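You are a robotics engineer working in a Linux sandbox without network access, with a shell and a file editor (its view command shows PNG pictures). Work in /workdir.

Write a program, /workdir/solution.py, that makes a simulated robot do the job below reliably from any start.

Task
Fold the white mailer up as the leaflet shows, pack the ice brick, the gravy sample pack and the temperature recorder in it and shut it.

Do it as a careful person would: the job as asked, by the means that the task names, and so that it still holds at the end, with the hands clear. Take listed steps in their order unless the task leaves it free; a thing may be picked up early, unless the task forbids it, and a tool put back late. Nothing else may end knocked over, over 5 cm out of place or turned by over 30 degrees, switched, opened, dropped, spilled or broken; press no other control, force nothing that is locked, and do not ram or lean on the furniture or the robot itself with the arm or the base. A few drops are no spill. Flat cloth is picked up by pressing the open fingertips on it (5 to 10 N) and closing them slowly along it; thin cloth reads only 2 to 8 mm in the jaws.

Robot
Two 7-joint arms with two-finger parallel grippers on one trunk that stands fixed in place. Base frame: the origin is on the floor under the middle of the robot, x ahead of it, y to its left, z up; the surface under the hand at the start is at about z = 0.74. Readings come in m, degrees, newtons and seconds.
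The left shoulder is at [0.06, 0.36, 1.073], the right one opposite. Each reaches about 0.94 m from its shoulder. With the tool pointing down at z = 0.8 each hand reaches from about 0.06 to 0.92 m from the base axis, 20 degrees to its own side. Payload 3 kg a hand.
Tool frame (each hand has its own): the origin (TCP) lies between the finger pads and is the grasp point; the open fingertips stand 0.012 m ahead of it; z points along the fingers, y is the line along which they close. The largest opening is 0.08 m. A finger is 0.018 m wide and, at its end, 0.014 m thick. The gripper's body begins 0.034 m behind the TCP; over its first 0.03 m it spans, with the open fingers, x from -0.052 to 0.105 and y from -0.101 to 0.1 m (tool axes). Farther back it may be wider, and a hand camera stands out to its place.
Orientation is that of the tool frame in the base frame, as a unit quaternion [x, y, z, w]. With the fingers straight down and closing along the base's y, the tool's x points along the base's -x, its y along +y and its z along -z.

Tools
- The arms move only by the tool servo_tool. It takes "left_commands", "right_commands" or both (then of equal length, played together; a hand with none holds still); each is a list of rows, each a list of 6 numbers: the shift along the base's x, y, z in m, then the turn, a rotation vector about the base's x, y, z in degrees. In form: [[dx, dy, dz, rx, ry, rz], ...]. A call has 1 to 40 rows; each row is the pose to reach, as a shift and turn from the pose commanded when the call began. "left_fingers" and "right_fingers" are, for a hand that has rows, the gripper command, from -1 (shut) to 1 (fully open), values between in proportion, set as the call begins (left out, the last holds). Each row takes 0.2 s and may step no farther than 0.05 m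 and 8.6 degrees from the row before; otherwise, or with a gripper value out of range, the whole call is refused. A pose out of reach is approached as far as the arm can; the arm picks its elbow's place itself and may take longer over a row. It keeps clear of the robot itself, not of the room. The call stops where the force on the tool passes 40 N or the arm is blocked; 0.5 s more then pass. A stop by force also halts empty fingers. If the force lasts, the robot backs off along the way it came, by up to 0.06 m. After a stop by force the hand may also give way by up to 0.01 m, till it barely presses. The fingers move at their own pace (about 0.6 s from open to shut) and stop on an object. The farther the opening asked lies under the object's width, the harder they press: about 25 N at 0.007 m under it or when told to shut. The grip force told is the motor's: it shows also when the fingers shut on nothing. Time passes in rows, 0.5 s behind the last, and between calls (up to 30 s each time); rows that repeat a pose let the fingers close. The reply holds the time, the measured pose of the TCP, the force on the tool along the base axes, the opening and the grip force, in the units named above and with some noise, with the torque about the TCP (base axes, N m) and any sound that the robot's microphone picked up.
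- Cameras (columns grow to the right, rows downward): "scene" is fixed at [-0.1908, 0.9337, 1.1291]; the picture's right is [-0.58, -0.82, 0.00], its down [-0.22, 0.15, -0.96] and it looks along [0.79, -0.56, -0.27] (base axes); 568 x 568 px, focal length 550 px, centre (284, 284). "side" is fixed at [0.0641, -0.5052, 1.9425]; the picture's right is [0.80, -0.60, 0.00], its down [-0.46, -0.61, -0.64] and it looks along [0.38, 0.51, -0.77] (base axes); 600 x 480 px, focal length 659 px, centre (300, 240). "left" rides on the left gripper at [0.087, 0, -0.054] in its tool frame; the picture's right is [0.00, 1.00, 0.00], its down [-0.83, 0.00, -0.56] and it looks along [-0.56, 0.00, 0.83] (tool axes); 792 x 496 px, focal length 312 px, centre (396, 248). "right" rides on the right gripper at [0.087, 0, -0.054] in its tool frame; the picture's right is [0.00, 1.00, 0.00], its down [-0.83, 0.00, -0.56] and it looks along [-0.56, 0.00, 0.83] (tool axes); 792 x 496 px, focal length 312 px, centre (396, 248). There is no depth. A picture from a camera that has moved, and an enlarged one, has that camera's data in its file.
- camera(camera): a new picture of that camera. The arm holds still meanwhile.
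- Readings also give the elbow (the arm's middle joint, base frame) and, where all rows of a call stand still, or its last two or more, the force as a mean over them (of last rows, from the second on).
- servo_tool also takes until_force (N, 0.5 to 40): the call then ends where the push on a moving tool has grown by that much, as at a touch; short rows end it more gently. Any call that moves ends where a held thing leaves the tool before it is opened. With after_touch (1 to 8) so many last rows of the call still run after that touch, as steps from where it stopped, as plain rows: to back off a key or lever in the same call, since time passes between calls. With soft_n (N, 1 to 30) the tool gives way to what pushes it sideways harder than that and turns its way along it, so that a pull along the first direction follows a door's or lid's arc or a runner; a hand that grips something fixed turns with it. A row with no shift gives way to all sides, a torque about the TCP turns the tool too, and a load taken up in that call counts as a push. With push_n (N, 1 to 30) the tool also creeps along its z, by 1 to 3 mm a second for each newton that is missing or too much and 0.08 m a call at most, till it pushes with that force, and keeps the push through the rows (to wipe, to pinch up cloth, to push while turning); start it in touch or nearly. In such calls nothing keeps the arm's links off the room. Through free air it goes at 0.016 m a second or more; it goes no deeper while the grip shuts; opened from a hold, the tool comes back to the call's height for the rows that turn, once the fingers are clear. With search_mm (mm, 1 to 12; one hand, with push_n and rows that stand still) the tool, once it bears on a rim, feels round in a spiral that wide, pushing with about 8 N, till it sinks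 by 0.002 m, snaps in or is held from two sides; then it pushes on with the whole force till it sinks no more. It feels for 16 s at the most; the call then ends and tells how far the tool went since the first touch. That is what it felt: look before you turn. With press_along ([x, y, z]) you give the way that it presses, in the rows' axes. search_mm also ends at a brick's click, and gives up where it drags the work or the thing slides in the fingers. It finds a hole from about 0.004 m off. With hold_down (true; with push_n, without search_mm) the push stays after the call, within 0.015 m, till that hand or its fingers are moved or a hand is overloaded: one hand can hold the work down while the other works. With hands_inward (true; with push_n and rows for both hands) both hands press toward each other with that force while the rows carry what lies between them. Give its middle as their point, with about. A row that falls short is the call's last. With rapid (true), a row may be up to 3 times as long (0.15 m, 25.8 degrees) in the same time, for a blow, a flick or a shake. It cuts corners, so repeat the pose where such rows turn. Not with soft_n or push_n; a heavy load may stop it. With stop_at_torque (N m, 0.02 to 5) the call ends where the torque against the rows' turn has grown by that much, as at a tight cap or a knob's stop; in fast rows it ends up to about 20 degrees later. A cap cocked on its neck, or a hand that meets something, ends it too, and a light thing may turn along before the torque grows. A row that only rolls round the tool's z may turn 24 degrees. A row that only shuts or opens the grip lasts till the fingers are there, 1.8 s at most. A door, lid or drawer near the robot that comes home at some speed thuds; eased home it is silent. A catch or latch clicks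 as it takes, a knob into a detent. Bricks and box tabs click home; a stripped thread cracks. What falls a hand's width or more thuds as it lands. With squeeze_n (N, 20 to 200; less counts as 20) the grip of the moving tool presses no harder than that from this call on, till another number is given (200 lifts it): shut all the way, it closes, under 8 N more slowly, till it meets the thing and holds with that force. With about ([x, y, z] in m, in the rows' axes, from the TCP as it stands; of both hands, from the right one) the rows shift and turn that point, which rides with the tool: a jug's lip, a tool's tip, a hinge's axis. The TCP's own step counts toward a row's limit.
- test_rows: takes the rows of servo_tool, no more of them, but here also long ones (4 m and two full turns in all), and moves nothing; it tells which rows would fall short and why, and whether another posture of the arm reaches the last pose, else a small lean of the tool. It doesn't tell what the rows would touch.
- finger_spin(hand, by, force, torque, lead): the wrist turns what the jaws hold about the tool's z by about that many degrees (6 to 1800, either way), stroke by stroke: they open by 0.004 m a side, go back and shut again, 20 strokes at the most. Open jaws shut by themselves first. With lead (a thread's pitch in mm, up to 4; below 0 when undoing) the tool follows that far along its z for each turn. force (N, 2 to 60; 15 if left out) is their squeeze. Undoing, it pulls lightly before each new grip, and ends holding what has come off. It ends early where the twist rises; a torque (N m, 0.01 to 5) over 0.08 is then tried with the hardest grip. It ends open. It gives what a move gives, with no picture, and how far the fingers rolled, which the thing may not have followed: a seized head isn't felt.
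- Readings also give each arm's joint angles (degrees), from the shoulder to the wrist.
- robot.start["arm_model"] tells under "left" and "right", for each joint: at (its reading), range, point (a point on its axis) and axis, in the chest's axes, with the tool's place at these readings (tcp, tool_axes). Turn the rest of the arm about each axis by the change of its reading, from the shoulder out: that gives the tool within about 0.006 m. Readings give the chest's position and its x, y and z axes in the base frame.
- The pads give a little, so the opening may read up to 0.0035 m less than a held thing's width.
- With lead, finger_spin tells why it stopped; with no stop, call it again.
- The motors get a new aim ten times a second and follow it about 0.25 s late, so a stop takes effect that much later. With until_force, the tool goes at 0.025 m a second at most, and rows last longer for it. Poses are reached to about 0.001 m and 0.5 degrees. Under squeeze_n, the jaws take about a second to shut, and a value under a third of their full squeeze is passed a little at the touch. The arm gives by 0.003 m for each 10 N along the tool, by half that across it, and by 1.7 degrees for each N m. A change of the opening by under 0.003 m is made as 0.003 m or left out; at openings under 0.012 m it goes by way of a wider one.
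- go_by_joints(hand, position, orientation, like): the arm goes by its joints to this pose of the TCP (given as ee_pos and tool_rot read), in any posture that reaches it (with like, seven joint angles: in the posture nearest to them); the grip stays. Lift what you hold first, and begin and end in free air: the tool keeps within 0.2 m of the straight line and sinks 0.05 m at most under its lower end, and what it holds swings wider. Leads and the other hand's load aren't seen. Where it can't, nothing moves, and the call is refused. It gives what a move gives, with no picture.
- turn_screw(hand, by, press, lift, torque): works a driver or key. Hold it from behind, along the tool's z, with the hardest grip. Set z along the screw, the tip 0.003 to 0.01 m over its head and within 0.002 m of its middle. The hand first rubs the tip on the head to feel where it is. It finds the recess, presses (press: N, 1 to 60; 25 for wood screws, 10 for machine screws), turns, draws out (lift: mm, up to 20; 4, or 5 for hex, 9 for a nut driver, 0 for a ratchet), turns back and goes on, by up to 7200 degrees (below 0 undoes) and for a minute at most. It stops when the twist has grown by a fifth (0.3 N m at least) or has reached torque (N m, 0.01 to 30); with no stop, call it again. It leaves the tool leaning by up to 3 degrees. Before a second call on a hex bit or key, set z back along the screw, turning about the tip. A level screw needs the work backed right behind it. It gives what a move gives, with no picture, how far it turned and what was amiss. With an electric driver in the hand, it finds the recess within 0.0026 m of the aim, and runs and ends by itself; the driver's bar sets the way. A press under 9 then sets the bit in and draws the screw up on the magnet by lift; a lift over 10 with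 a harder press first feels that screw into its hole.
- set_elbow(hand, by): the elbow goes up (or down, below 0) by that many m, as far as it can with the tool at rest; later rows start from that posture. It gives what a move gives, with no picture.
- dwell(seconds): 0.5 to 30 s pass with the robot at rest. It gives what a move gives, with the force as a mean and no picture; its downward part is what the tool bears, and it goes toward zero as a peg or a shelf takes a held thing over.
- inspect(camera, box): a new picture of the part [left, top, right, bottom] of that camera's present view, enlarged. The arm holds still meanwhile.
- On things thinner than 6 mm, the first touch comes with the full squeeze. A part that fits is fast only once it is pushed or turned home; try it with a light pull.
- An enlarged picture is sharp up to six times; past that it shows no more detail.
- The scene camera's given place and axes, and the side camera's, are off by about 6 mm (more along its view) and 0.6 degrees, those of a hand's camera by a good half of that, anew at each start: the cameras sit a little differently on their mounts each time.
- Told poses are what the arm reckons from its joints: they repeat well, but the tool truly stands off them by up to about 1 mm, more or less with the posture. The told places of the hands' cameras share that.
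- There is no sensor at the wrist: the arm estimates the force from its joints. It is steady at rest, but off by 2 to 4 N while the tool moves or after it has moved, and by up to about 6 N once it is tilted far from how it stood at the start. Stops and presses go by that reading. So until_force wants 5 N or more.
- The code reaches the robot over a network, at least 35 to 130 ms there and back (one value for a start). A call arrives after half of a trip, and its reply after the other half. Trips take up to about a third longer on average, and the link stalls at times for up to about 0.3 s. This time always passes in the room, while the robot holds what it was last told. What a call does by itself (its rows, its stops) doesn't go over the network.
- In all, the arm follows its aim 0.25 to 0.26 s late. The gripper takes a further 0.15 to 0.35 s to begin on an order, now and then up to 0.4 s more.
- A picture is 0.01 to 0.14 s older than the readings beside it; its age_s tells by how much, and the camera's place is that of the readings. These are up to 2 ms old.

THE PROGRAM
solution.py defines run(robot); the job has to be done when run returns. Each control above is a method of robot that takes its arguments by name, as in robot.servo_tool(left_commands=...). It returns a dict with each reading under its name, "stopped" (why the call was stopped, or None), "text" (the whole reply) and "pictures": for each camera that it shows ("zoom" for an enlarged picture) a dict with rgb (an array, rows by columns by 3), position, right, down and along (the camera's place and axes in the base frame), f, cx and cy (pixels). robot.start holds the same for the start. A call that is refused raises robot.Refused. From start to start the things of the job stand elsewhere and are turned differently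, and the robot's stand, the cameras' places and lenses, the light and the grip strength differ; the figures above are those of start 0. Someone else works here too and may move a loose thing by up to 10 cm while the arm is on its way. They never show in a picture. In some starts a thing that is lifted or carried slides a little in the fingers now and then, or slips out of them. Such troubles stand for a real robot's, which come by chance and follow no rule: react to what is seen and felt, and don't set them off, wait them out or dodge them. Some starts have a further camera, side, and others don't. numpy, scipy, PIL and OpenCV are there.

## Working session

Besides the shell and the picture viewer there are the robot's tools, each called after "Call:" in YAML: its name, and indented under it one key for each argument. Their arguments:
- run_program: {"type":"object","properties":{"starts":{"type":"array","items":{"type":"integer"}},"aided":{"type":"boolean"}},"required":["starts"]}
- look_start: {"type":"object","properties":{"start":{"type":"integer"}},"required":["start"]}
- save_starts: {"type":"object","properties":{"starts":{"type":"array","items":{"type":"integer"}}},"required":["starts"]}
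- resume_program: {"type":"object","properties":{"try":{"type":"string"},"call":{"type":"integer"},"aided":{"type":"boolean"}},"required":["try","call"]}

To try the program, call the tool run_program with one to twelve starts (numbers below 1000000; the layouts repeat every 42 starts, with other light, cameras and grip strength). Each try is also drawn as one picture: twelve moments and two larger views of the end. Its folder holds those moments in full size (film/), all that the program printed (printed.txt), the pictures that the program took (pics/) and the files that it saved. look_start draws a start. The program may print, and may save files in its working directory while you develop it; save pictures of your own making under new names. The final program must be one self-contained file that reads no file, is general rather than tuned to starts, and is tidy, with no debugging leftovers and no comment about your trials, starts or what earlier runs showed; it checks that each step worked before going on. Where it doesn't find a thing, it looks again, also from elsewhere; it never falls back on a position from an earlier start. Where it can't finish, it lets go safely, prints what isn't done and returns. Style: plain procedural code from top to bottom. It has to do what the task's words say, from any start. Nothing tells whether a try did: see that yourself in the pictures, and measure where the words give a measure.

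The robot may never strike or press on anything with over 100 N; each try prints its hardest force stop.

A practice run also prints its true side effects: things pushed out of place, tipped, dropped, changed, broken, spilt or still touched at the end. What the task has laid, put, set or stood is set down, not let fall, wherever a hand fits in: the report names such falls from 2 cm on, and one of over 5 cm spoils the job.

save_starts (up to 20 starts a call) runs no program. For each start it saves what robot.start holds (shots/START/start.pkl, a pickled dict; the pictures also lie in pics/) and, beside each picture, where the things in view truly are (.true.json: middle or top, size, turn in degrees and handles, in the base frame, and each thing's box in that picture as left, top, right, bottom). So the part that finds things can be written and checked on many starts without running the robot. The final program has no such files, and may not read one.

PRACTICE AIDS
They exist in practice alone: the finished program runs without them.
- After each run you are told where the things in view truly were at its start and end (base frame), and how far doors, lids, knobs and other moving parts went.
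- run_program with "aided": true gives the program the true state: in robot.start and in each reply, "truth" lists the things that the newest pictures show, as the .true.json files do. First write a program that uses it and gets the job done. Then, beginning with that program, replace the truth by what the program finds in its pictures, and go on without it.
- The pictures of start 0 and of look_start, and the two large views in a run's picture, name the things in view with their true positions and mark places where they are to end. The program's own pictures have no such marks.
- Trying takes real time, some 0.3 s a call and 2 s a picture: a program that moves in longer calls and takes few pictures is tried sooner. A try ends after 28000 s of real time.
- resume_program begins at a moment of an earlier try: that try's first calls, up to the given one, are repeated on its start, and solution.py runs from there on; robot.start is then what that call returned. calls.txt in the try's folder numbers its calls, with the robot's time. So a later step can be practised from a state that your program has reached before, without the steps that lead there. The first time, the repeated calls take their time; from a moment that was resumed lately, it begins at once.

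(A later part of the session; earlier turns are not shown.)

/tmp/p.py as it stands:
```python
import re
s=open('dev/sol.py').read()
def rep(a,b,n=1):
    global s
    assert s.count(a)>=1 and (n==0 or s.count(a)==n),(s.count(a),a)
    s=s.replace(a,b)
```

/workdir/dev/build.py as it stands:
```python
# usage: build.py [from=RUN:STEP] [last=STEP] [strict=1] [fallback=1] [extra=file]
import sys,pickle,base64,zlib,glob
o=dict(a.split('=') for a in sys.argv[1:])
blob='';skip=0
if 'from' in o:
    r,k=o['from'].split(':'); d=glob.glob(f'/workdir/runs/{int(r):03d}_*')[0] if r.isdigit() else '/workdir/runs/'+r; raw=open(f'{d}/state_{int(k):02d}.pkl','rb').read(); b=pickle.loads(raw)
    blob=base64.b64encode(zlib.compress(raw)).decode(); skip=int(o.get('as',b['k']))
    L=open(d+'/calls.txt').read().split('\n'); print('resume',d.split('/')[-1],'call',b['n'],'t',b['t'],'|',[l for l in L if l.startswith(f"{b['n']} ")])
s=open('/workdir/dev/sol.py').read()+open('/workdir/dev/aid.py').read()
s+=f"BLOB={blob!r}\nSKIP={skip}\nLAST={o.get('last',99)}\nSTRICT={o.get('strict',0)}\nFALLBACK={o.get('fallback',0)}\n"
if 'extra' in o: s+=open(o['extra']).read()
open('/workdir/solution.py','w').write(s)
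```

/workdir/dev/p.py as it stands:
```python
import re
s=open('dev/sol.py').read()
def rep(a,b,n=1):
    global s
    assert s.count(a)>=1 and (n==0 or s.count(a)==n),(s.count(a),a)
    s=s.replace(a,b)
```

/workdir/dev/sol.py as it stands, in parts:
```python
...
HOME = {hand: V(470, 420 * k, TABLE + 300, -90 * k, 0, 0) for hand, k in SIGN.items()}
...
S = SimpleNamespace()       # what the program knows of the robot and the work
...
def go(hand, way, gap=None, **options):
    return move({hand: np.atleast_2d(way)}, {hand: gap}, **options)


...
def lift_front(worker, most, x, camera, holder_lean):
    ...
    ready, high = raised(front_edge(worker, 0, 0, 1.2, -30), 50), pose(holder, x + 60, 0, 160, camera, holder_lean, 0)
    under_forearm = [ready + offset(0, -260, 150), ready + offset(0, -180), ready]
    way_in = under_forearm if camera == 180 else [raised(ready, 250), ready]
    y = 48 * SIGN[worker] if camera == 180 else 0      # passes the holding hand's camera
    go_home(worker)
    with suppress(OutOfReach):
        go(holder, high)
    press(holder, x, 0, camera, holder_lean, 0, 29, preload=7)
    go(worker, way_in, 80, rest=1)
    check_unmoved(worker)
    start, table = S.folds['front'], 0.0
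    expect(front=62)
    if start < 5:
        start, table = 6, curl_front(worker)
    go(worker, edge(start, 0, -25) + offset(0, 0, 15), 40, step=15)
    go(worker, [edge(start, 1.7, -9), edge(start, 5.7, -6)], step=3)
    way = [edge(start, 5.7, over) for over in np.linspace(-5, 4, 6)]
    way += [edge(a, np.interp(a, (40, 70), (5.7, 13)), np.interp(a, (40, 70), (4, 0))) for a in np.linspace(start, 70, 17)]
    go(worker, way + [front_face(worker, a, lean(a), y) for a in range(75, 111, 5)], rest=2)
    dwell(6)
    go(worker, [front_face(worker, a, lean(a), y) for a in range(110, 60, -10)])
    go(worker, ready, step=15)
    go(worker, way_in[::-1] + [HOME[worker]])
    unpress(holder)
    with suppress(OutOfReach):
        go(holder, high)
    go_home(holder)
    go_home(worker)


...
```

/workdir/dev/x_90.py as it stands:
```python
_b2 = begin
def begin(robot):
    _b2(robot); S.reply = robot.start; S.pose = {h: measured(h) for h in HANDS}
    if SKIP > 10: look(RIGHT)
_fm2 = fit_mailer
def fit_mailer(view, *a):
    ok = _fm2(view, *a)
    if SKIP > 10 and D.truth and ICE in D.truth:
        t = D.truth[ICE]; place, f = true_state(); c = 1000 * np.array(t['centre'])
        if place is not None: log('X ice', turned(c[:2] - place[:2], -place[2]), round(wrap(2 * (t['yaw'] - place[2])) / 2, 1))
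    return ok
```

Call:
resume_program:
  try: "101_start90"
  call: 481
  aided: true

```text
start 90: the program ran to its end; ended at 1424 s after 108 calls; force stops 3, the hardest at 40 N; side effects: none; picture: runs/103_start90/film.png
truly, at the start (base frame, m): white mailer middle [0.548, 0.261, 0.741], turned -130.0 degrees; ice brick middle [0.489, -0.002, 0.748], turned 37.0 degrees; white mailer inside top [0.551, 0.258, 0.743], turned -130.0 degrees; gravy sample pack middle [0.466, -0.153, 0.748], turned 33.0 degrees; temperature recorder middle [0.707, -0.08, 0.748], turned 12.0 degrees; white mailer left front ear middle [0.556, 0.413, 0.741], turned to -0.0 degrees (shut 90.0, open 0.0); white mailer left outer wall middle [0.633, 0.363, 0.741], turned to -0.0 degrees (shut 90.0, open 0.0); white mailer front wall middle [0.476, 0.321, 0.741], turned to 0.0 degrees (shut 90.0, open 0.0); white mailer left wall top middle [0.658, 0.391, 0.741], turned to 0.0 degrees (shut 90.0, open 0.0); white mailer right inner wall middle [0.413, 0.102, 0.741], turned to 0.0 degrees (shut 90.0, open 0.0); white mailer right lid wing middle [0.617, 0.055, 0.741], turned to 0.0 degrees (shut 90.0, open 0.0); white mailer right back ear middle [0.54, 0.109, 0.741], turned to 0.0 degrees (shut 90.0, open 0.0); white mailer left inner wall middle [0.682, 0.42, 0.741], turned to 0.0 degrees (shut 90.0, open 0.0); white mailer left back ear middle [0.696, 0.294, 0.741], turned to 0.0 degrees (shut 90.0, open 0.0); white mailer right wall top middle [0.437, 0.13, 0.741], turned to 0.0 degrees (shut 90.0, open 0.0); white mailer back wall middle [0.619, 0.201, 0.741], turned to -0.0 degrees (shut 90.0, open 0.0)
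truly, at the end (base frame, m): white mailer middle [0.541, 0.083, 0.741], turned -90.0 degrees; ice brick middle [0.543, 0.113, 0.751], turned 3.0 degrees; white mailer inside top [0.545, 0.083, 0.743], turned -90.0 degrees; gravy sample pack middle [0.545, 0.058, 0.751], turned 0.0 degrees; temperature recorder middle [0.561, 0.085, 0.768], turned 0.0 degrees; white mailer left wall top middle [0.54, 0.178, 0.811], turned to 88.8 degrees (shut 90.0, open 0.0); white mailer left front ear middle [0.507, 0.178, 0.775], turned to 89.5 degrees (shut 90.0, open 0.0); white mailer left outer wall middle [0.54, 0.181, 0.776], turned to 89.6 degrees (shut 90.0, open 0.0); white mailer left lid wing middle [0.542, 0.17, 0.782], turned to 89.2 degrees (shut 90.0, open 0.0); white mailer left inner wall middle [0.54, 0.174, 0.777], turned to 90.6 degrees (shut 90.0, open 0.0); white mailer left back ear middle [0.572, 0.178, 0.774], turned to 89.5 degrees (shut 90.0, open 0.0); white mailer lid middle [0.541, 0.083, 0.808], turned to 91.3 degrees (shut 90.0, open 0.0); white mailer front wall middle [0.481, 0.083, 0.776], turned to 89.3 degrees (shut 90.0, open 0.0); white mailer tuck flap middle [0.484, 0.083, 0.775], turned to 88.4 degrees (shut 90.0, open 0.0); white mailer back wall middle [0.599, 0.083, 0.776], turned to 91.0 degrees (shut 90.0, open 0.0)
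truly, parts that move: white mailer left front ear turns from 90 (shut) to 0 (open) degrees: -0 at the start, -0 to 145.9 on the way, 89.5 at the end; white mailer left outer wall turns from 90 (shut) to 0 (open) degrees: -0 at the start, -0.8 to 90.4 on the way, 89.6 at the end; white mailer front wall turns from 90 (shut) to 0 (open) degrees: 0 at the start, 0 to 107.8 on the way, 89.3 at the end; white mailer left wall top turns from 90 (shut) to 0 (open) degrees: 0 at the start, -0.5 to 99.8 on the way, 88.8 at the end; white mailer right inner wall turns from 90 (shut) to 0 (open) degrees: 0 at the start, 0 to 108.4 on the way, 90.5 at the end; white mailer right lid wing turns from 90 (shut) to 0 (open) degrees: 0 at the start, -2.8 to 156.6 on the way, 93.5 at the end; white mailer right back ear turns from 90 (shut) to 0 (open) degrees: 0 at the start, -53.9 to 134.1 on the way, 89.5 at the end; white mailer left inner wall turns from 90 (shut) to 0 (open) degrees: 0 at the start, 0 to 106.6 on the way, 90.6 at the end
The mailer is folded, packed and shut.
```

```bash
cd /workdir; grep "^X\|^==\|CHECK\|WITHDRAW" runs/103_start90/log.txt | cut -c1-100 | tr '\n' ';'; cp dev/sol.py dev/sol_103.py; python3 dev/build.py from=101_start90:2 last=2 extra=dev/x_90.py
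```

```text
X ice [ 1. 29.] 3.0;== 15 settle_contents () after call 484 t=1105.4;X ice [ 1. 29.] 3.0;X ice [-0. 29.] 3.0;X ice [ 3. 29.] 3.0;== 16 fold_tuck () after call 510 t=1164.6;X ice [ 3. 29.] 3.0;X ice [ 2. 29.] 3.0;X ice [ 2. 29.] 3.0;CHECK tuck_is_folded True;== 17 fold_wing ('right',) after call 530 t=1219.3;X ice [ 2. 29.] 3.0;X ice [ 2. 29.] 3.0;CHECK wing_is_folded True;== 18 fold_wing ('left',) after call 540 t=1260.1;X ice [ 2. 29.] 3.0;X ice [ 3. 30.] 3.0;X ice [ 3. 29.] 3.0;CHECK wing_is_folded True;== 19 shut_lid () after call 562 t=1333.8;X ice [ 2. 30.] 3.0;X ice [ 2. 30.] 3.0;CHECK lid_is_shut True;WITHDRAW None;resume 101_start90 call 62 t 124.5 | ['62 124.5 s camera']
```

Call:
resume_program:
  try: "101_start90"
  call: 62
  aided: true

```text
start 90: the program ran to its end; ended at 230 s after 51 calls; force stops 2, the hardest at 40 N; side effects: none; picture: runs/104_start90/film.png
truly, at the start (base frame, m): white mailer middle [0.548, 0.261, 0.741], turned -130.0 degrees; ice brick middle [0.489, -0.002, 0.748], turned 37.0 degrees; white mailer inside top [0.551, 0.258, 0.743], turned -130.0 degrees; gravy sample pack middle [0.466, -0.153, 0.748], turned 33.0 degrees; temperature recorder middle [0.707, -0.08, 0.748], turned 12.0 degrees; white mailer left front ear middle [0.556, 0.413, 0.741], turned to -0.0 degrees (shut 90.0, open 0.0); white mailer left outer wall middle [0.633, 0.363, 0.741], turned to -0.0 degrees (shut 90.0, open 0.0); white mailer front wall middle [0.476, 0.321, 0.741], turned to 0.0 degrees (shut 90.0, open 0.0); white mailer left wall top middle [0.658, 0.391, 0.741], turned to 0.0 degrees (shut 90.0, open 0.0); white mailer right inner wall middle [0.413, 0.102, 0.741], turned to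 0.0 degrees (shut 90.0, open 0.0); white mailer right lid wing middle [0.617, 0.055, 0.741], turned to 0.0 degrees (shut 90.0, open 0.0); white mailer right back ear middle [0.54, 0.109, 0.741], turned to 0.0 degrees (shut 90.0, open 0.0); white mailer left inner wall middle [0.682, 0.42, 0.741], turned to 0.0 degrees (shut 90.0, open 0.0); white mailer left back ear middle [0.696, 0.294, 0.741], turned to 0.0 degrees (shut 90.0, open 0.0); white mailer right wall top middle [0.437, 0.13, 0.741], turned to 0.0 degrees (shut 90.0, open 0.0); white mailer back wall middle [0.619, 0.201, 0.741], turned to -0.0 degrees (shut 90.0, open 0.0)
truly, at the end (base frame, m): white mailer middle [0.538, 0.204, 0.742], turned -125.0 degrees; ice brick middle [0.709, -0.251, 0.748], turned 0.0 degrees; white mailer inside top [0.541, 0.201, 0.743], turned -125.0 degrees; gravy sample pack middle [0.407, -0.25, 0.748], turned 0.0 degrees; temperature recorder middle [0.557, -0.25, 0.748], turned 0.0 degrees; white mailer right front ear middle [0.407, 0.148, 0.771], turned to 0.0 degrees (shut 90.0, open 0.0); white mailer left front ear middle [0.547, 0.346, 0.771], turned to 0.0 degrees (shut 90.0, open 0.0); white mailer right wall top middle [0.439, 0.065, 0.742], turned to -0.0 degrees (shut 90.0, open 0.0); white mailer right inner wall middle [0.417, 0.034, 0.742], turned to -0.0 degrees (shut 90.0, open 0.0); white mailer right outer wall middle [0.461, 0.095, 0.742], turned to 0.0 degrees (shut 90.0, open 0.0); white mailer right back ear middle [0.543, 0.051, 0.742], turned to 0.1 degrees (shut 90.0, open 0.0); white mailer front wall middle [0.477, 0.247, 0.772], turned to 61.8 degrees (shut 90.0, open 0.0); white mailer left outer wall middle [0.615, 0.312, 0.742],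 turned to 0.0 degrees (shut 90.0, open 0.0); white mailer left wall top middle [0.637, 0.343, 0.742], turned to 0.0 degrees (shut 90.0, open 0.0); white mailer right lid wing middle [0.624, 0.004, 0.742], turned to 0.0 degrees (shut 90.0, open 0.0); white mailer back wall middle [0.614, 0.15, 0.741], turned to 0.0 degrees (shut 90.0, open 0.0)
truly, parts that move: white mailer left front ear turns from 90 (shut) to 0 (open) degrees: -0 at the start, -0 to -0 on the way, 0 at the end; white mailer left outer wall turns from 90 (shut) to 0 (open) degrees: -0 at the start, -0 to 0.2 on the way, 0 at the end; white mailer front wall turns from 90 (shut) to 0 (open) degrees: 0 at the start, 0 to 107.9 on the way, 61.8 at the end; white mailer left wall top turns from 90 (shut) to 0 (open) degrees: 0 at the start, 0 to 0 on the way, 0 at the end; white mailer right inner wall turns from 90 (shut) to 0 (open) degrees: 0 at the start, 0 to 0 on the way, -0 at the end; white mailer right lid wing turns from 90 (shut) to 0 (open) degrees: 0 at the start, 0 to 0 on the way, 0 at the end; white mailer right back ear turns from 90 (shut) to 0 (open) degrees: 0 at the start, 0 to 0.1 on the way, 0.1 at the end; white mailer left inner wall turns from 90 (shut) to 0 (open) degrees: 0 at the start, 0 to 0 on the way, -0 at the end
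Setback: stopped in row 8 (right hand): the force on the tool passed its limit at 40 N (the readings are from after the stop); the commanded pose is now the measured one
```

```bash
cd /workdir; grep -v "^ #" runs/104_start90/log.txt | cut -c1-140; cp dev/sol.py solution.py; python3 -m py_compile solution.py && cmp solution.py dev/sol_103.py && echo tidy restored
```

```text
== 2 raise_front () after call 62 t=0.0
V r ok a0.99/309 0s at[548.5 263.4 -40.4] moved[1.2 2.2 -0.1] err[-0.5 0.4 -0.4] tilt0
V r ok a0.99/316 0s at[537.1 204.3 -35.3] moved[-16.4 -4.1 -0.9] err[0.1 0.3 -0.3] tilt0
V l ok a0.92/85 0s at[535.2 203.7 -35.4] moved[-1.9 -0.6 -0. ] err[-1.8 -0.3 -0.4] tilt0
WITHDRAW Setback('stopped in row 8 (right hand): the force on the tool passed its limit at 40 N (the readings are from after the stop); the 
V r ok a0.99/304 1s at[538.1 204.1 -35.4] moved[0.5 0.2 -0.1] err[0.1 0.1 -0.4] tilt0 front=61/62
CHECK front_is_up True
EXIT
END 229.6 113
tidy restored
```

```bash
cd /workdir; grep "^ #" runs/104_start90/log.txt | cut -c1-190 | sed -n 12,42p
```

```text
 #74 148s servo push_right:1125<raise_front:1156 l9 m[-93.7 174.5 72.5] F[-2.5 0.4 -0.4] g0.0/30 j[-28,26,16,129,-15,27,-41]
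 #75 152s servo go_home:377<look:673 l14 m[-188. 127.8 299.7] F[0.4 0.7 1.9] g0.0/30 j[-26,-22,18,146,8,55,-105]
 #76 155s servo look:677<raise_front:1152 r14 m[9.8 -175.2 299.9] F[0.9 -0.6 -0.7] g80.0/0 j[-7,12,56,114,-12,59,-1]
 #77 156s go_by go_by_joints:348<mind_posture:371 r [17, 8, 30, 114, -5, 59, -6] e[-0.2 0.3 0.3] 
 #78 158s go_by go_by_joints:348<mind_posture:371 r [24, 8, 23, 114, -3, 59, -7] e[-0.1 0.2 0.1] 
 #79 158s camer take_picture:503<look:680
 #80 158s test_ can_reach:386<feasible:1146 ok
 #81 158s test_ can_reach:386<feasible:1147 SHORT right hand would fall short: row 1, 2 (row 1: the arm would meet the other arm; short by 0.055 m and 20.0 degrees; another posture of the ar
 #82 158s test_ can_reach:386<feasible:1146 ok
 #83 158s test_ can_reach:386<feasible:1147 SHORT right hand would fall short: row 1, 2 (row 1: the arm would meet the other arm; short by 0.055 m and 20.0 degrees; another posture of the ar
 #84 158s test_ can_reach:386<feasible:1146 ok
 #85 158s test_ can_reach:386<feasible:1147 ok
 #86 161s servo lift_front:1202<raise_front:1159 r12 m[87.6 0.2 160.7] F[0. 0. 2.1] g80.0/0 j[20,57,32,63,-6,70,-103]
 #87 164s servo press:397<lift_front:1203 r12 m[24.3 -0.1 26.2] F[-0.5 -1.3 1.1] g80.0/0 j[24,66,30,67,-8,56,-101]
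 #88 166s servo press:400<lift_front:1203 r5 m[24.3 0.4 16.9] F[-0.6 0.2 4.6] g80.0/0 j[25,68,30,66,-8,55,-101]
 #89 168s servo press:405<lift_front:1203 r8 m[24.2 0. 16.4] F[2.7 -3.6 30.3] g80.0/0 j[25,68,29,67,-9,55,-101]
 #90 170s servo press:407<lift_front:1203 r6 m[24.2 -0. 16.4] F[6.2 -2.1 29. ] g80.0/0 j[25,67,29,67,-9,55,-101]
 #91 174s servo lift_front:1204<raise_front:1159 l13 m[-167.2 -0.5 50. ] F[0.3 0.9 2.7] g79.2/0 j[-29,13,27,161,-49,8,11]
 #92 174s camer take_picture:503<check_unmoved:691
 #93 176s servo curl_front:1171<lift_front:1209 l5 m[-144.1 -0.6 18.5] F[-0.9 1.2 0.2] g40.3/0 j[-18,22,17,154,-61,7,23]
 #94 178s servo curl_front:1172<lift_front:1209 l8 m[-144.2 -0.2 13.2] F[0.6 0. 7.8] g40.3/0 j[-17,23,15,153,-62,7,24]
 #95 181s servo curl_front:1176<lift_front:1209 l12 m[-136.4 -0.2 13.4] F[-9.3 7.4 6.3] g40.3/0 j[-17,23,17,152,-60,8,23]
 #96 185s servo curl_front:1178<lift_front:1209 l18 m[-130.2 -0.7 39.5] F[-15.2 10.5 2.4] g40.3/0 j[-24,18,27,154,-49,12,13]
 #97 187s servo curl_front:1180<lift_front:1209 l7 m[-148.6 -0.6 51.3] F[0.6 1.2 1. ] g40.3/0 j[-28,14,29,159,-46,10,10]
 #98 188s servo lift_front:1210<raise_front:1159 l2 m[-162.2 -0.3 36. ] F[0.6 -0.8 2.3] g40.3/0 j[-23,17,20,158,-56,7,17]
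 #99 191s servo lift_front:1211<raise_front:1159 l10 m[-143.2 -0. 14.4] F[0.5 1.2 1.8] g40.3/0 j[-16,23,15,153,-62,7,24]
 #100 198s servo lift_front:1214<raise_front:1159 l33 m[-54. 0. 64.4] F[-5.3 2.5 1.8] g40.3/0 j[-14,21,17,149,-56,-4,22]
 #101 204s dwell lift_front:1215<raise_front:1159 g40.3 g80.0
 #102 206s servo lift_front:1216<raise_front:1159 l5 m[-91. 0. 63.8] F[0. 0.2 2.2] g40.3/0 j[-23,18,24,154,-53,0,16]
 #103 208s servo lift_front:1217<raise_front:1159 l6 m[-167.4 -0.4 50.2] F[1.4 -0.1 -0.7] g40.3/0 j[-29,13,27,161,-49,8,11]
 #104 211s servo lift_front:1218<raise_front:1159 l13 m[-166.4 3.1 248.8] F[1.7 0.9 0.2] g40.3/0 j[-29,-39,41,161,31,52,-50] STOP stopped in row 8 (right hand): the force on the tool passed 
```

```bash
cd /workdir; python3 - <<'E'
exec(open('/workdir/dev/p.py').read())
rep('''    go(worker, way_in, 80, rest=1)
''','''    go(worker, way_in, 80, step=20, rest=1)
''')
rep('''    go(worker, way_in[::-1] + [HOME[worker]])
''','''    go(worker, way_in[::-1] + [HOME[worker]], step=20)
''')
open('/workdir/dev/sol.py','w').write(s)
E
cat dev/x_90.py > dev/x_90b.py; cat >> dev/x_90b.py <<'E'
_b3 = begin
def begin(robot):
    _b3(robot); S.front_tried = False
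E
python3 dev/build.py from=101_start90:2 last=2 extra=dev/x_90b.py
```

```text
resume 101_start90 call 62 t 124.5 | ['62 124.5 s camera']
```

Call:
resume_program:
  try: "101_start90"
  call: 62
  aided: true

```text
start 90: the program ran to its end; ended at 199 s after 31 calls; force stops 0; side effects: none; picture: runs/105_start90/film.png
truly, at the start (base frame, m): white mailer middle [0.548, 0.261, 0.741], turned -130.0 degrees; ice brick middle [0.489, -0.002, 0.748], turned 37.0 degrees; white mailer inside top [0.551, 0.258, 0.743], turned -130.0 degrees; gravy sample pack middle [0.466, -0.153, 0.748], turned 33.0 degrees; temperature recorder middle [0.707, -0.08, 0.748], turned 12.0 degrees; white mailer left front ear middle [0.556, 0.413, 0.741], turned to -0.0 degrees (shut 90.0, open 0.0); white mailer left outer wall middle [0.633, 0.363, 0.741], turned to -0.0 degrees (shut 90.0, open 0.0); white mailer front wall middle [0.476, 0.321, 0.741], turned to 0.0 degrees (shut 90.0, open 0.0); white mailer left wall top middle [0.658, 0.391, 0.741], turned to 0.0 degrees (shut 90.0, open 0.0); white mailer right inner wall middle [0.413, 0.102, 0.741], turned to 0.0 degrees (shut 90.0, open 0.0); white mailer right lid wing middle [0.617, 0.055, 0.741], turned to 0.0 degrees (shut 90.0, open 0.0); white mailer right back ear middle [0.54, 0.109, 0.741], turned to 0.0 degrees (shut 90.0, open 0.0); white mailer left inner wall middle [0.682, 0.42, 0.741], turned to 0.0 degrees (shut 90.0, open 0.0); white mailer left back ear middle [0.696, 0.294, 0.741], turned to 0.0 degrees (shut 90.0, open 0.0); white mailer right wall top middle [0.437, 0.13, 0.741], turned to 0.0 degrees (shut 90.0, open 0.0); white mailer back wall middle [0.619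, 0.201, 0.741], turned to -0.0 degrees (shut 90.0, open 0.0)
truly, at the end (base frame, m): white mailer middle [0.546, 0.263, 0.741], turned -130.0 degrees; ice brick middle [0.709, -0.251, 0.748], turned 0.0 degrees; white mailer inside top [0.549, 0.261, 0.743], turned -130.0 degrees; gravy sample pack middle [0.407, -0.25, 0.748], turned 0.0 degrees; temperature recorder middle [0.557, -0.25, 0.748], turned 0.0 degrees; white mailer left front ear middle [0.568, 0.404, 0.771], turned to 0.0 degrees (shut 90.0, open 0.0); white mailer right front ear middle [0.411, 0.219, 0.771], turned to 0.0 degrees (shut 90.0, open 0.0); white mailer front wall middle [0.489, 0.312, 0.772], turned to 62.3 degrees (shut 90.0, open 0.0); white mailer right wall top middle [0.436, 0.133, 0.742], turned to -0.0 degrees (shut 90.0, open 0.0); white mailer right inner wall middle [0.412, 0.104, 0.742], turned to -0.0 degrees (shut 90.0, open 0.0); white mailer right outer wall middle [0.46, 0.162, 0.742], turned to 0.0 degrees (shut 90.0, open 0.0); white mailer right back ear middle [0.538, 0.111, 0.742], turned to 0.1 degrees (shut 90.0, open 0.0); white mailer left outer wall middle [0.632, 0.365, 0.742], turned to 0.0 degrees (shut 90.0, open 0.0); white mailer right lid wing middle [0.615, 0.057, 0.742], turned to 0.0 degrees (shut 90.0, open 0.0); white mailer left wall top middle [0.656, 0.394, 0.742], turned to -0.0 degrees (shut 90.0, open 0.0); white mailer back wall middle [0.618, 0.203, 0.741], turned to -0.0 degrees (shut 90.0, open 0.0)
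truly, parts that move: white mailer left front ear turns from 90 (shut) to 0 (open) degrees: -0 at the start, -0 to -0 on the way, 0 at the end; white mailer left outer wall turns from 90 (shut) to 0 (open) degrees: -0 at the start, -0 to -0 on the way, 0 at the end; white mailer front wall turns from 90 (shut) to 0 (open) degrees: 0 at the start, 0 to 108.7 on the way, 62.3 at the end; white mailer left wall top turns from 90 (shut) to 0 (open) degrees: 0 at the start, 0 to 0 on the way, -0 at the end; white mailer right inner wall turns from 90 (shut) to 0 (open) degrees: 0 at the start, 0 to 0 on the way, -0 at the end; white mailer right lid wing turns from 90 (shut) to 0 (open) degrees: 0 at the start, 0 to 0 on the way, 0 at the end; white mailer right back ear turns from 90 (shut) to 0 (open) degrees: 0 at the start, 0 to 0.1 on the way, 0.1 at the end; white mailer left inner wall turns from 90 (shut) to 0 (open) degrees: 0 at the start, 0 to 0 on the way, -0 at the end
```

```bash
cd /workdir; cut -c1-200 runs/105_start90/log.txt | grep -v "go_by\|test_\|camer" | head -40
```

```text
== 2 raise_front () after call 62 t=0.0
 #63 126s servo go_home:377<look:673 l3 m[-161.4 72. 300.1] F[-0.4 -1.2 0.8] g80.0/0 j[-26,-22,17,146,7,56,-104]
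 #64 127s servo look:677<raise_front:1152 r3 m[10.5 -174.9 300. ] F[1. -0.6 -0.6] g80.0/0 j[31,14,22,106,-6,61,6]
V r ok a0.99/309 0s at[548.6 263.6 -40.4] moved[1.3 2.4 -0.1] err[-0.4 0.6 -0.4] tilt0
 #68 131s servo lift_front:1202<raise_front:1159 r12 m[88.7 0.4 161.2] F[0.8 -1.4 0.1] g80.0/0 j[28,71,33,38,-10,79,-95]
 #69 134s servo press:397<lift_front:1203 r12 m[24.2 0.6 26.7] F[0.5 -2.9 1. ] g80.0/0 j[34,81,32,38,-11,67,-94]
 #70 136s servo press:400<lift_front:1203 r5 m[24.6 0.4 17.3] F[0.6 -1.5 0.8] g80.0/0 j[35,83,31,35,-11,67,-95]
 #71 138s servo press:405<lift_front:1203 r8 m[24.1 -0.2 16.5] F[7.9 0.4 28.1] g79.6/0 j[34,82,31,38,-11,66,-94]
 #72 140s servo press:407<lift_front:1203 r8 m[23.7 0.2 16.5] F[5. -7.8 27.8] g79.6/0 j[35,82,31,37,-11,66,-94]
 #73 144s servo lift_front:1204<raise_front:1159 l18 m[-167.4 -0.2 50.7] F[1.9 1. 2. ] g80.0/0 j[-28,12,18,161,-32,7,-19]
V l ok a0.94/84 0s at[546.9 264.7 -40.4] moved[-1.6 1.1 -0.1] err[-1.1 0.7 -0.4] tilt0
 #75 146s servo curl_front:1171<lift_front:1209 l5 m[-143.9 -0.3 18.3] F[-2.6 -1. 1.8] g40.1/0 j[-18,21,8,155,-42,4,-8]
 #76 149s servo curl_front:1172<lift_front:1209 l8 m[-144.4 -0.4 13.1] F[-1. -0.5 6.5] g40.1/0 j[-17,22,7,154,-43,3,-7]
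 #77 152s servo curl_front:1176<lift_front:1209 l12 m[-137.4 0.1 13. ] F[-10.2 10.3 4.2] g39.9/0 j[-16,22,8,153,-42,5,-7]
 #78 156s servo curl_front:1178<lift_front:1209 l18 m[-130.9 -0.2 40.4] F[-12. 11.8 4.9] g39.9/0 j[-24,17,18,155,-35,10,-13]
 #79 158s servo curl_front:1180<lift_front:1209 l7 m[-148.6 -0.3 51.8] F[0.8 -2.1 0.7] g40.1/0 j[-28,14,21,158,-32,8,-17]
 #80 159s servo lift_front:1210<raise_front:1159 l2 m[-162.3 -1.5 35.3] F[1.8 0.5 2.2] g40.1/0 j[-23,16,13,159,-39,5,-13]
 #81 162s servo lift_front:1211<raise_front:1159 l10 m[-142.3 -1. 15.1] F[-1.3 0.6 1.9] g40.1/0 j[-16,22,7,154,-42,3,-8]
 #82 169s servo lift_front:1214<raise_front:1159 l33 m[-54.4 0.5 64.4] F[-3.3 2.1 2.3] g40.1/0 j[-33,22,30,151,-30,-2,-16]
 #83 175s dwell lift_front:1215<raise_front:1159 g40.1 g80.0
 #84 177s servo lift_front:1216<raise_front:1159 l5 m[-90.8 0.1 64.4] F[0.2 1. 2.1] g40.1/0 j[-37,18,31,155,-30,2,-18]
 #85 179s servo lift_front:1217<raise_front:1159 l6 m[-166.7 -0.4 50.7] F[0.6 0.7 -0.2] g40.1/0 j[-32,13,20,160,-37,7,-16]
 #86 183s servo lift_front:1218<raise_front:1159 l18 m[-160.8 67.9 300.6] F[0. -0.8 1.6] g40.1/0 j[-35,-23,26,145,12,57,-108]
 #87 185s servo unpress:416<lift_front:1219 r9 m[21.4 -3.3 27.5] F[-0.9 0.7 0. ] g80.0/0 j[33,79,32,43,-11,64,-94]
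 #88 187s servo lift_front:1221<raise_front:1159 r4 m[87.7 -0.5 158.7] F[1.5 -1. 0.6] g80.0/0 j[28,70,32,40,-10,78,-96]
 #89 192s servo go_home:377<lift_front:1222 r20 m[383.1 -571.9 298.9] F[0.9 -0.5 -0.1] g80.0/0 j[-26,-22,17,146,8,56,-105]
 #90 196s servo look:677<front_is_up:1227 r16 m[9.6 -175.5 298.6] F[1.5 -0.2 -0.3] g80.0/0 j[0,23,58,105,-22,64,16]
V r ok a0.99/304 1s at[546.1 263.8 -40.3] moved[-2.2 -0.1 0.1] err[0.1 0.8 -0.3] tilt0 front=62/62
CHECK front_is_up True
EXIT
END 198.5 93
```

```bash
cd /workdir; cp dev/sol.py dev/sol_106.py; cp dev/sol.py solution.py; python3 -m py_compile solution.py && grep -c "truth\|pickle\|open(" solution.py; ls -d runs/*_start1[2-6][0-9] | tr '\n' ' '
```

```text
0
runs/101_start121 
```

Call:
run_program:
  starts: [132,135,128,136,147,148,154,155,164,127,143,156]

```text
start 132: the program ran to its end; ended at 1245 s after 477 calls; force stops 0; side effects: none; picture: runs/106_start132/film.png
truly, at the start (base frame, m): white mailer middle [0.548, 0.261, 0.741], turned -130.0 degrees; ice brick middle [0.489, -0.002, 0.748], turned 37.0 degrees; white mailer inside top [0.551, 0.258, 0.743], turned -130.0 degrees; gravy sample pack middle [0.466, -0.153, 0.748], turned 33.0 degrees; temperature recorder middle [0.707, -0.08, 0.748], turned 12.0 degrees; white mailer front wall middle [0.476, 0.321, 0.741], turned to 0.0 degrees (shut 90.0, open 0.0); white mailer right lid wing middle [0.617, 0.055, 0.741], turned to 0.0 degrees (shut 90.0, open 0.0); white mailer left front ear middle [0.556, 0.413, 0.741], turned to -0.0 degrees (shut 90.0, open 0.0); white mailer left outer wall middle [0.633, 0.363, 0.741], turned to -0.0 degrees (shut 90.0, open 0.0); white mailer right front ear middle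 [0.399, 0.228, 0.741], turned to -0.0 degrees (shut 90.0, open 0.0); white mailer left wall top middle [0.658, 0.391, 0.741], turned to 0.0 degrees (shut 90.0, open 0.0); white mailer back wall middle [0.619, 0.201, 0.741], turned to -0.0 degrees (shut 90.0, open 0.0); white mailer right outer wall middle [0.462, 0.159, 0.741], turned to -0.0 degrees (shut 90.0, open 0.0); white mailer left back ear middle [0.696, 0.294, 0.741], turned to 0.0 degrees (shut 90.0, open 0.0); white mailer right back ear middle [0.54, 0.109, 0.741], turned to 0.0 degrees (shut 90.0, open 0.0); white mailer left inner wall middle [0.682, 0.42, 0.741], turned to 0.0 degrees (shut 90.0, open 0.0)
truly, at the end (base frame, m): white mailer middle [0.54, 0.084, 0.741], turned -92.0 degrees; ice brick middle [0.543, 0.114, 0.751], turned -1.0 degrees; white mailer inside top [0.544, 0.084, 0.743], turned -92.0 degrees; gravy sample pack middle [0.541, 0.059, 0.751], turned -2.0 degrees; temperature recorder middle [0.544, 0.088, 0.768], turned -3.0 degrees; white mailer left wall top middle [0.543, 0.179, 0.811], turned to 88.7 degrees (shut 90.0, open 0.0); white mailer left front ear middle [0.51, 0.18, 0.775], turned to 89.5 degrees (shut 90.0, open 0.0); white mailer left outer wall middle [0.543, 0.183, 0.776], turned to 89.6 degrees (shut 90.0, open 0.0); white mailer left lid wing middle [0.544, 0.17, 0.783], turned to 92.9 degrees (shut 90.0, open 0.0); white mailer left inner wall middle [0.543, 0.175, 0.777], turned to 90.7 degrees (shut 90.0, open 0.0); white mailer left back ear middle [0.575, 0.178, 0.774], turned to 89.5 degrees (shut 90.0, open 0.0); white mailer lid middle [0.54, 0.084, 0.808], turned to 91.3 degrees (shut 90.0, open 0.0); white mailer front wall middle [0.48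, 0.086, 0.776], turned to 89.3 degrees (shut 90.0, open 0.0); white mailer tuck flap middle [0.483, 0.086, 0.775], turned to 88.3 degrees (shut 90.0, open 0.0); white mailer back wall middle [0.598, 0.082, 0.776], turned to 91.0 degrees (shut 90.0, open 0.0)
truly, parts that move: white mailer front wall turns from 90 (shut) to 0 (open) degrees: 0 at the start, 0 to 108.4 on the way, 89.3 at the end; white mailer right lid wing turns from 90 (shut) to 0 (open) degrees: 0 at the start, -0.2 to 158.1 on the way, 94.2 at the end; white mailer left front ear turns from 90 (shut) to 0 (open) degrees: -0 at the start, -0 to 145 on the way, 89.5 at the end; white mailer left outer wall turns from 90 (shut) to 0 (open) degrees: -0 at the start, -0.8 to 90.4 on the way, 89.6 at the end; white mailer right front ear turns from 90 (shut) to 0 (open) degrees: -0 at the start, -0 to 143.1 on the way, 89.5 at the end; white mailer left wall top turns from 90 (shut) to 0 (open) degrees: 0 at the start, -0.4 to 99.5 on the way, 88.7 at the end; white mailer back wall turns from 90 (shut) to 0 (open) degrees: -0 at the start, -0 to 154.1 on the way, 91 at the end; white mailer right outer wall turns from 90 (shut) to 0 (open) degrees: -0 at the start, -3.4 to 90.4 on the way, 89.6 at the end
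The mailer is folded, packed and shut.

start 135: the program ran to its end; ended at 1200 s after 469 calls; force stops 0; side effects: none; picture: runs/106_start135/film.png
truly, at the start (base frame, m): white mailer middle [0.588, 0.178, 0.741], turned -137.0 degrees; ice brick middle [0.463, -0.3, 0.748], turned -46.0 degrees; white mailer inside top [0.59, 0.175, 0.743], turned -137.0 degrees; gravy sample pack middle [0.546, -0.176, 0.748], turned 0.0 degrees; temperature recorder middle [0.638, -0.131, 0.748], turned -98.0 degrees; white mailer left front ear middle [0.613, 0.328, 0.741], turned to -0.0 degrees (shut 90.0, open 0.0); white mailer left outer wall middle [0.685, 0.269, 0.741], turned to -0.0 degrees (shut 90.0, open 0.0); white mailer left wall top middle [0.712, 0.295, 0.741], turned to 0.0 degrees (shut 90.0, open 0.0); white mailer front wall middle [0.524, 0.246, 0.741], turned to 0.0 degrees (shut 90.0, open 0.0); white mailer left inner wall middle [0.74, 0.32, 0.741], turned to 0.0 degrees (shut 90.0, open 0.0); white mailer left back ear middle [0.739, 0.194, 0.741], turned to 0.0 degrees (shut 90.0, open 0.0); white mailer back wall middle [0.652, 0.11, 0.741], turned to -0.0 degrees (shut 90.0, open 0.0); white mailer right front ear middle [0.436, 0.162, 0.741], turned to -0.0 degrees (shut 90.0, open 0.0); white mailer right outer wall middle [0.491, 0.087, 0.741], turned to -0.0 degrees (shut 90.0, open 0.0); white mailer left lid wing middle [0.797, 0.12, 0.741], turned to 0.0 degrees (shut 90.0, open 0.0); leaflet middle [0.891, 0.444, 0.873], turned -82.0 degrees
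truly, at the end (base frame, m): white mailer middle [0.555, 0.084, 0.741], turned -92.0 degrees; ice brick middle [0.559, 0.113, 0.751], turned 0.0 degrees; white mailer inside top [0.559, 0.084, 0.743], turned -92.0 degrees; gravy sample pack middle [0.558, 0.058, 0.751], turned -2.0 degrees; temperature recorder middle [0.559, 0.086, 0.768], turned 178.0 degrees; white mailer left wall top middle [0.558, 0.179, 0.811], turned to 89.1 degrees (shut 90.0, open 0.0); white mailer left front ear middle [0.525, 0.18, 0.775], turned to 89.5 degrees (shut 90.0, open 0.0); white mailer left outer wall middle [0.558, 0.182, 0.776], turned to 89.6 degrees (shut 90.0, open 0.0); white mailer left lid wing middle [0.56, 0.169, 0.782], turned to 92.7 degrees (shut 90.0, open 0.0); white mailer left inner wall middle [0.558, 0.175, 0.777], turned to 90.3 degrees (shut 90.0, open 0.0); white mailer left back ear middle [0.59, 0.178, 0.774], turned to 89.5 degrees (shut 90.0, open 0.0); white mailer lid middle [0.556, 0.084, 0.808], turned to 91.5 degrees (shut 90.0, open 0.0); white mailer front wall middle [0.496, 0.085, 0.776], turned to 89.4 degrees (shut 90.0, open 0.0); white mailer tuck flap middle [0.499, 0.085, 0.775], turned to 88.1 degrees (shut 90.0, open 0.0)
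truly, parts that move: white mailer left front ear turns from 90 (shut) to 0 (open) degrees: -0 at the start, -0 to 147.1 on the way, 89.5 at the end; white mailer left outer wall turns from 90 (shut) to 0 (open) degrees: -0 at the start, -0.4 to 90.4 on the way, 89.6 at the end; white mailer left wall top turns from 90 (shut) to 0 (open) degrees: 0 at the start, -0.4 to 99.7 on the way, 89.1 at the end; white mailer front wall turns from 90 (shut) to 0 (open) degrees: 0 at the start, 0 to 108.8 on the way, 89.4 at the end; white mailer left inner wall turns from 90 (shut) to 0 (open) degrees: 0 at the start, 0 to 106.4 on the way, 90.3 at the end; white mailer left back ear turns from 90 (shut) to 0 (open) degrees: 0 at the start, -58.3 to 140.9 on the way, 89.5 at the end; white mailer back wall turns from 90 (shut) to 0 (open) degrees: -0 at the start, -0 to 156.1 on the way, 90.8 at the end; white mailer right front ear turns from 90 (shut) to 0 (open) degrees: -0 at the start, -0 to 147.8 on the way, 89.5 at the end
Setback: the fingers met something over the gravy sample pack
Setback: stopped in row 7 (right hand): the held thing left the tool; the commanded pose is now the measured one
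The mailer is folded, packed and shut.

start 128: the program ran to its end; ended at 970 s after 414 calls; force stops 0; side effects: none; picture: runs/106_start128/film.png
truly, at the start (base frame, m): white mailer middle [0.548, 0.176, 0.741], turned -122.0 degrees; ice brick middle [0.575, -0.138, 0.748], turned 76.0 degrees; white mailer inside top [0.551, 0.174, 0.743], turned -122.0 degrees; gravy sample pack middle [0.445, -0.204, 0.748], turned 70.0 degrees; temperature recorder middle [0.67, -0.254, 0.748], turned -46.0 degrees; white mailer front wall middle [0.469, 0.225, 0.741], turned to 0.0 degrees (shut 90.0, open 0.0); white mailer left outer wall middle [0.618, 0.289, 0.741], turned to -0.0 degrees (shut 90.0, open 0.0); white mailer back wall middle [0.628, 0.127, 0.741], turned to -0.0 degrees (shut 90.0, open 0.0); white mailer left front ear middle [0.533, 0.327, 0.741], turned to -0.0 degrees (shut 90.0, open 0.0); white mailer right outer wall middle [0.478, 0.063, 0.741], turned to -0.0 degrees (shut 90.0, open 0.0); white mailer left wall top middle [0.637, 0.321, 0.741], turned to 0.0 degrees (shut 90.0, open 0.0); white mailer right front ear middle [0.406, 0.121, 0.741], turned to -0.0 degrees (shut 90.0, open 0.0); white mailer left back ear middle [0.69, 0.231, 0.741], turned to 0.0 degrees (shut 90.0, open 0.0); white mailer right back ear middle [0.563, 0.024, 0.741], turned to 0.0 degrees (shut 90.0, open 0.0); white mailer left inner wall middle [0.657, 0.353, 0.741], turned to 0.0 degrees (shut 90.0, open 0.0); white mailer right wall top middle [0.459, 0.03, 0.741], turned to 0.0 degrees (shut 90.0, open 0.0)
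truly, at the end (base frame, m): white mailer middle [0.546, 0.083, 0.741], turned -90.0 degrees; ice brick middle [0.707, -0.226, 0.759], turned -20.0 degrees; white mailer inside top [0.55, 0.083, 0.743], turned -90.0 degrees; gravy sample pack middle [0.464, -0.25, 0.748], turned 0.0 degrees; temperature recorder middle [0.672, -0.253, 0.748], turned -47.0 degrees; white mailer left lid wing middle [0.603, 0.196, 0.868], turned to 5.6 degrees (shut 90.0, open 0.0); white mailer left wall top middle [0.546, 0.178, 0.811], turned to 87.6 degrees (shut 90.0, open 0.0); white mailer left front ear middle [0.513, 0.178, 0.775], turned to 89.5 degrees (shut 90.0, open 0.0); white mailer left outer wall middle [0.546, 0.181, 0.776], turned to 89.6 degrees (shut 90.0, open 0.0); white mailer left inner wall middle [0.546, 0.174, 0.777], turned to 91.8 degrees (shut 90.0, open 0.0); white mailer tuck flap middle [0.606, 0.083, 0.956], turned to 0.0 degrees (shut 90.0, open 0.0); white mailer left back ear middle [0.579, 0.178, 0.775], turned to 89.5 degrees (shut 90.0, open 0.0); white mailer lid middle [0.606, 0.083, 0.868], turned to 0.6 degrees (shut 90.0, open 0.0); white mailer front wall middle [0.487, 0.082, 0.776], turned to 88.9 degrees (shut 90.0, open 0.0); white mailer right lid wing middle [0.607, -0.03, 0.868], turned to 0.7 degrees (shut 90.0, open 0.0); white mailer back wall middle [0.606, 0.083, 0.776], turned to 89.4 degrees (shut 90.0, open 0.0)
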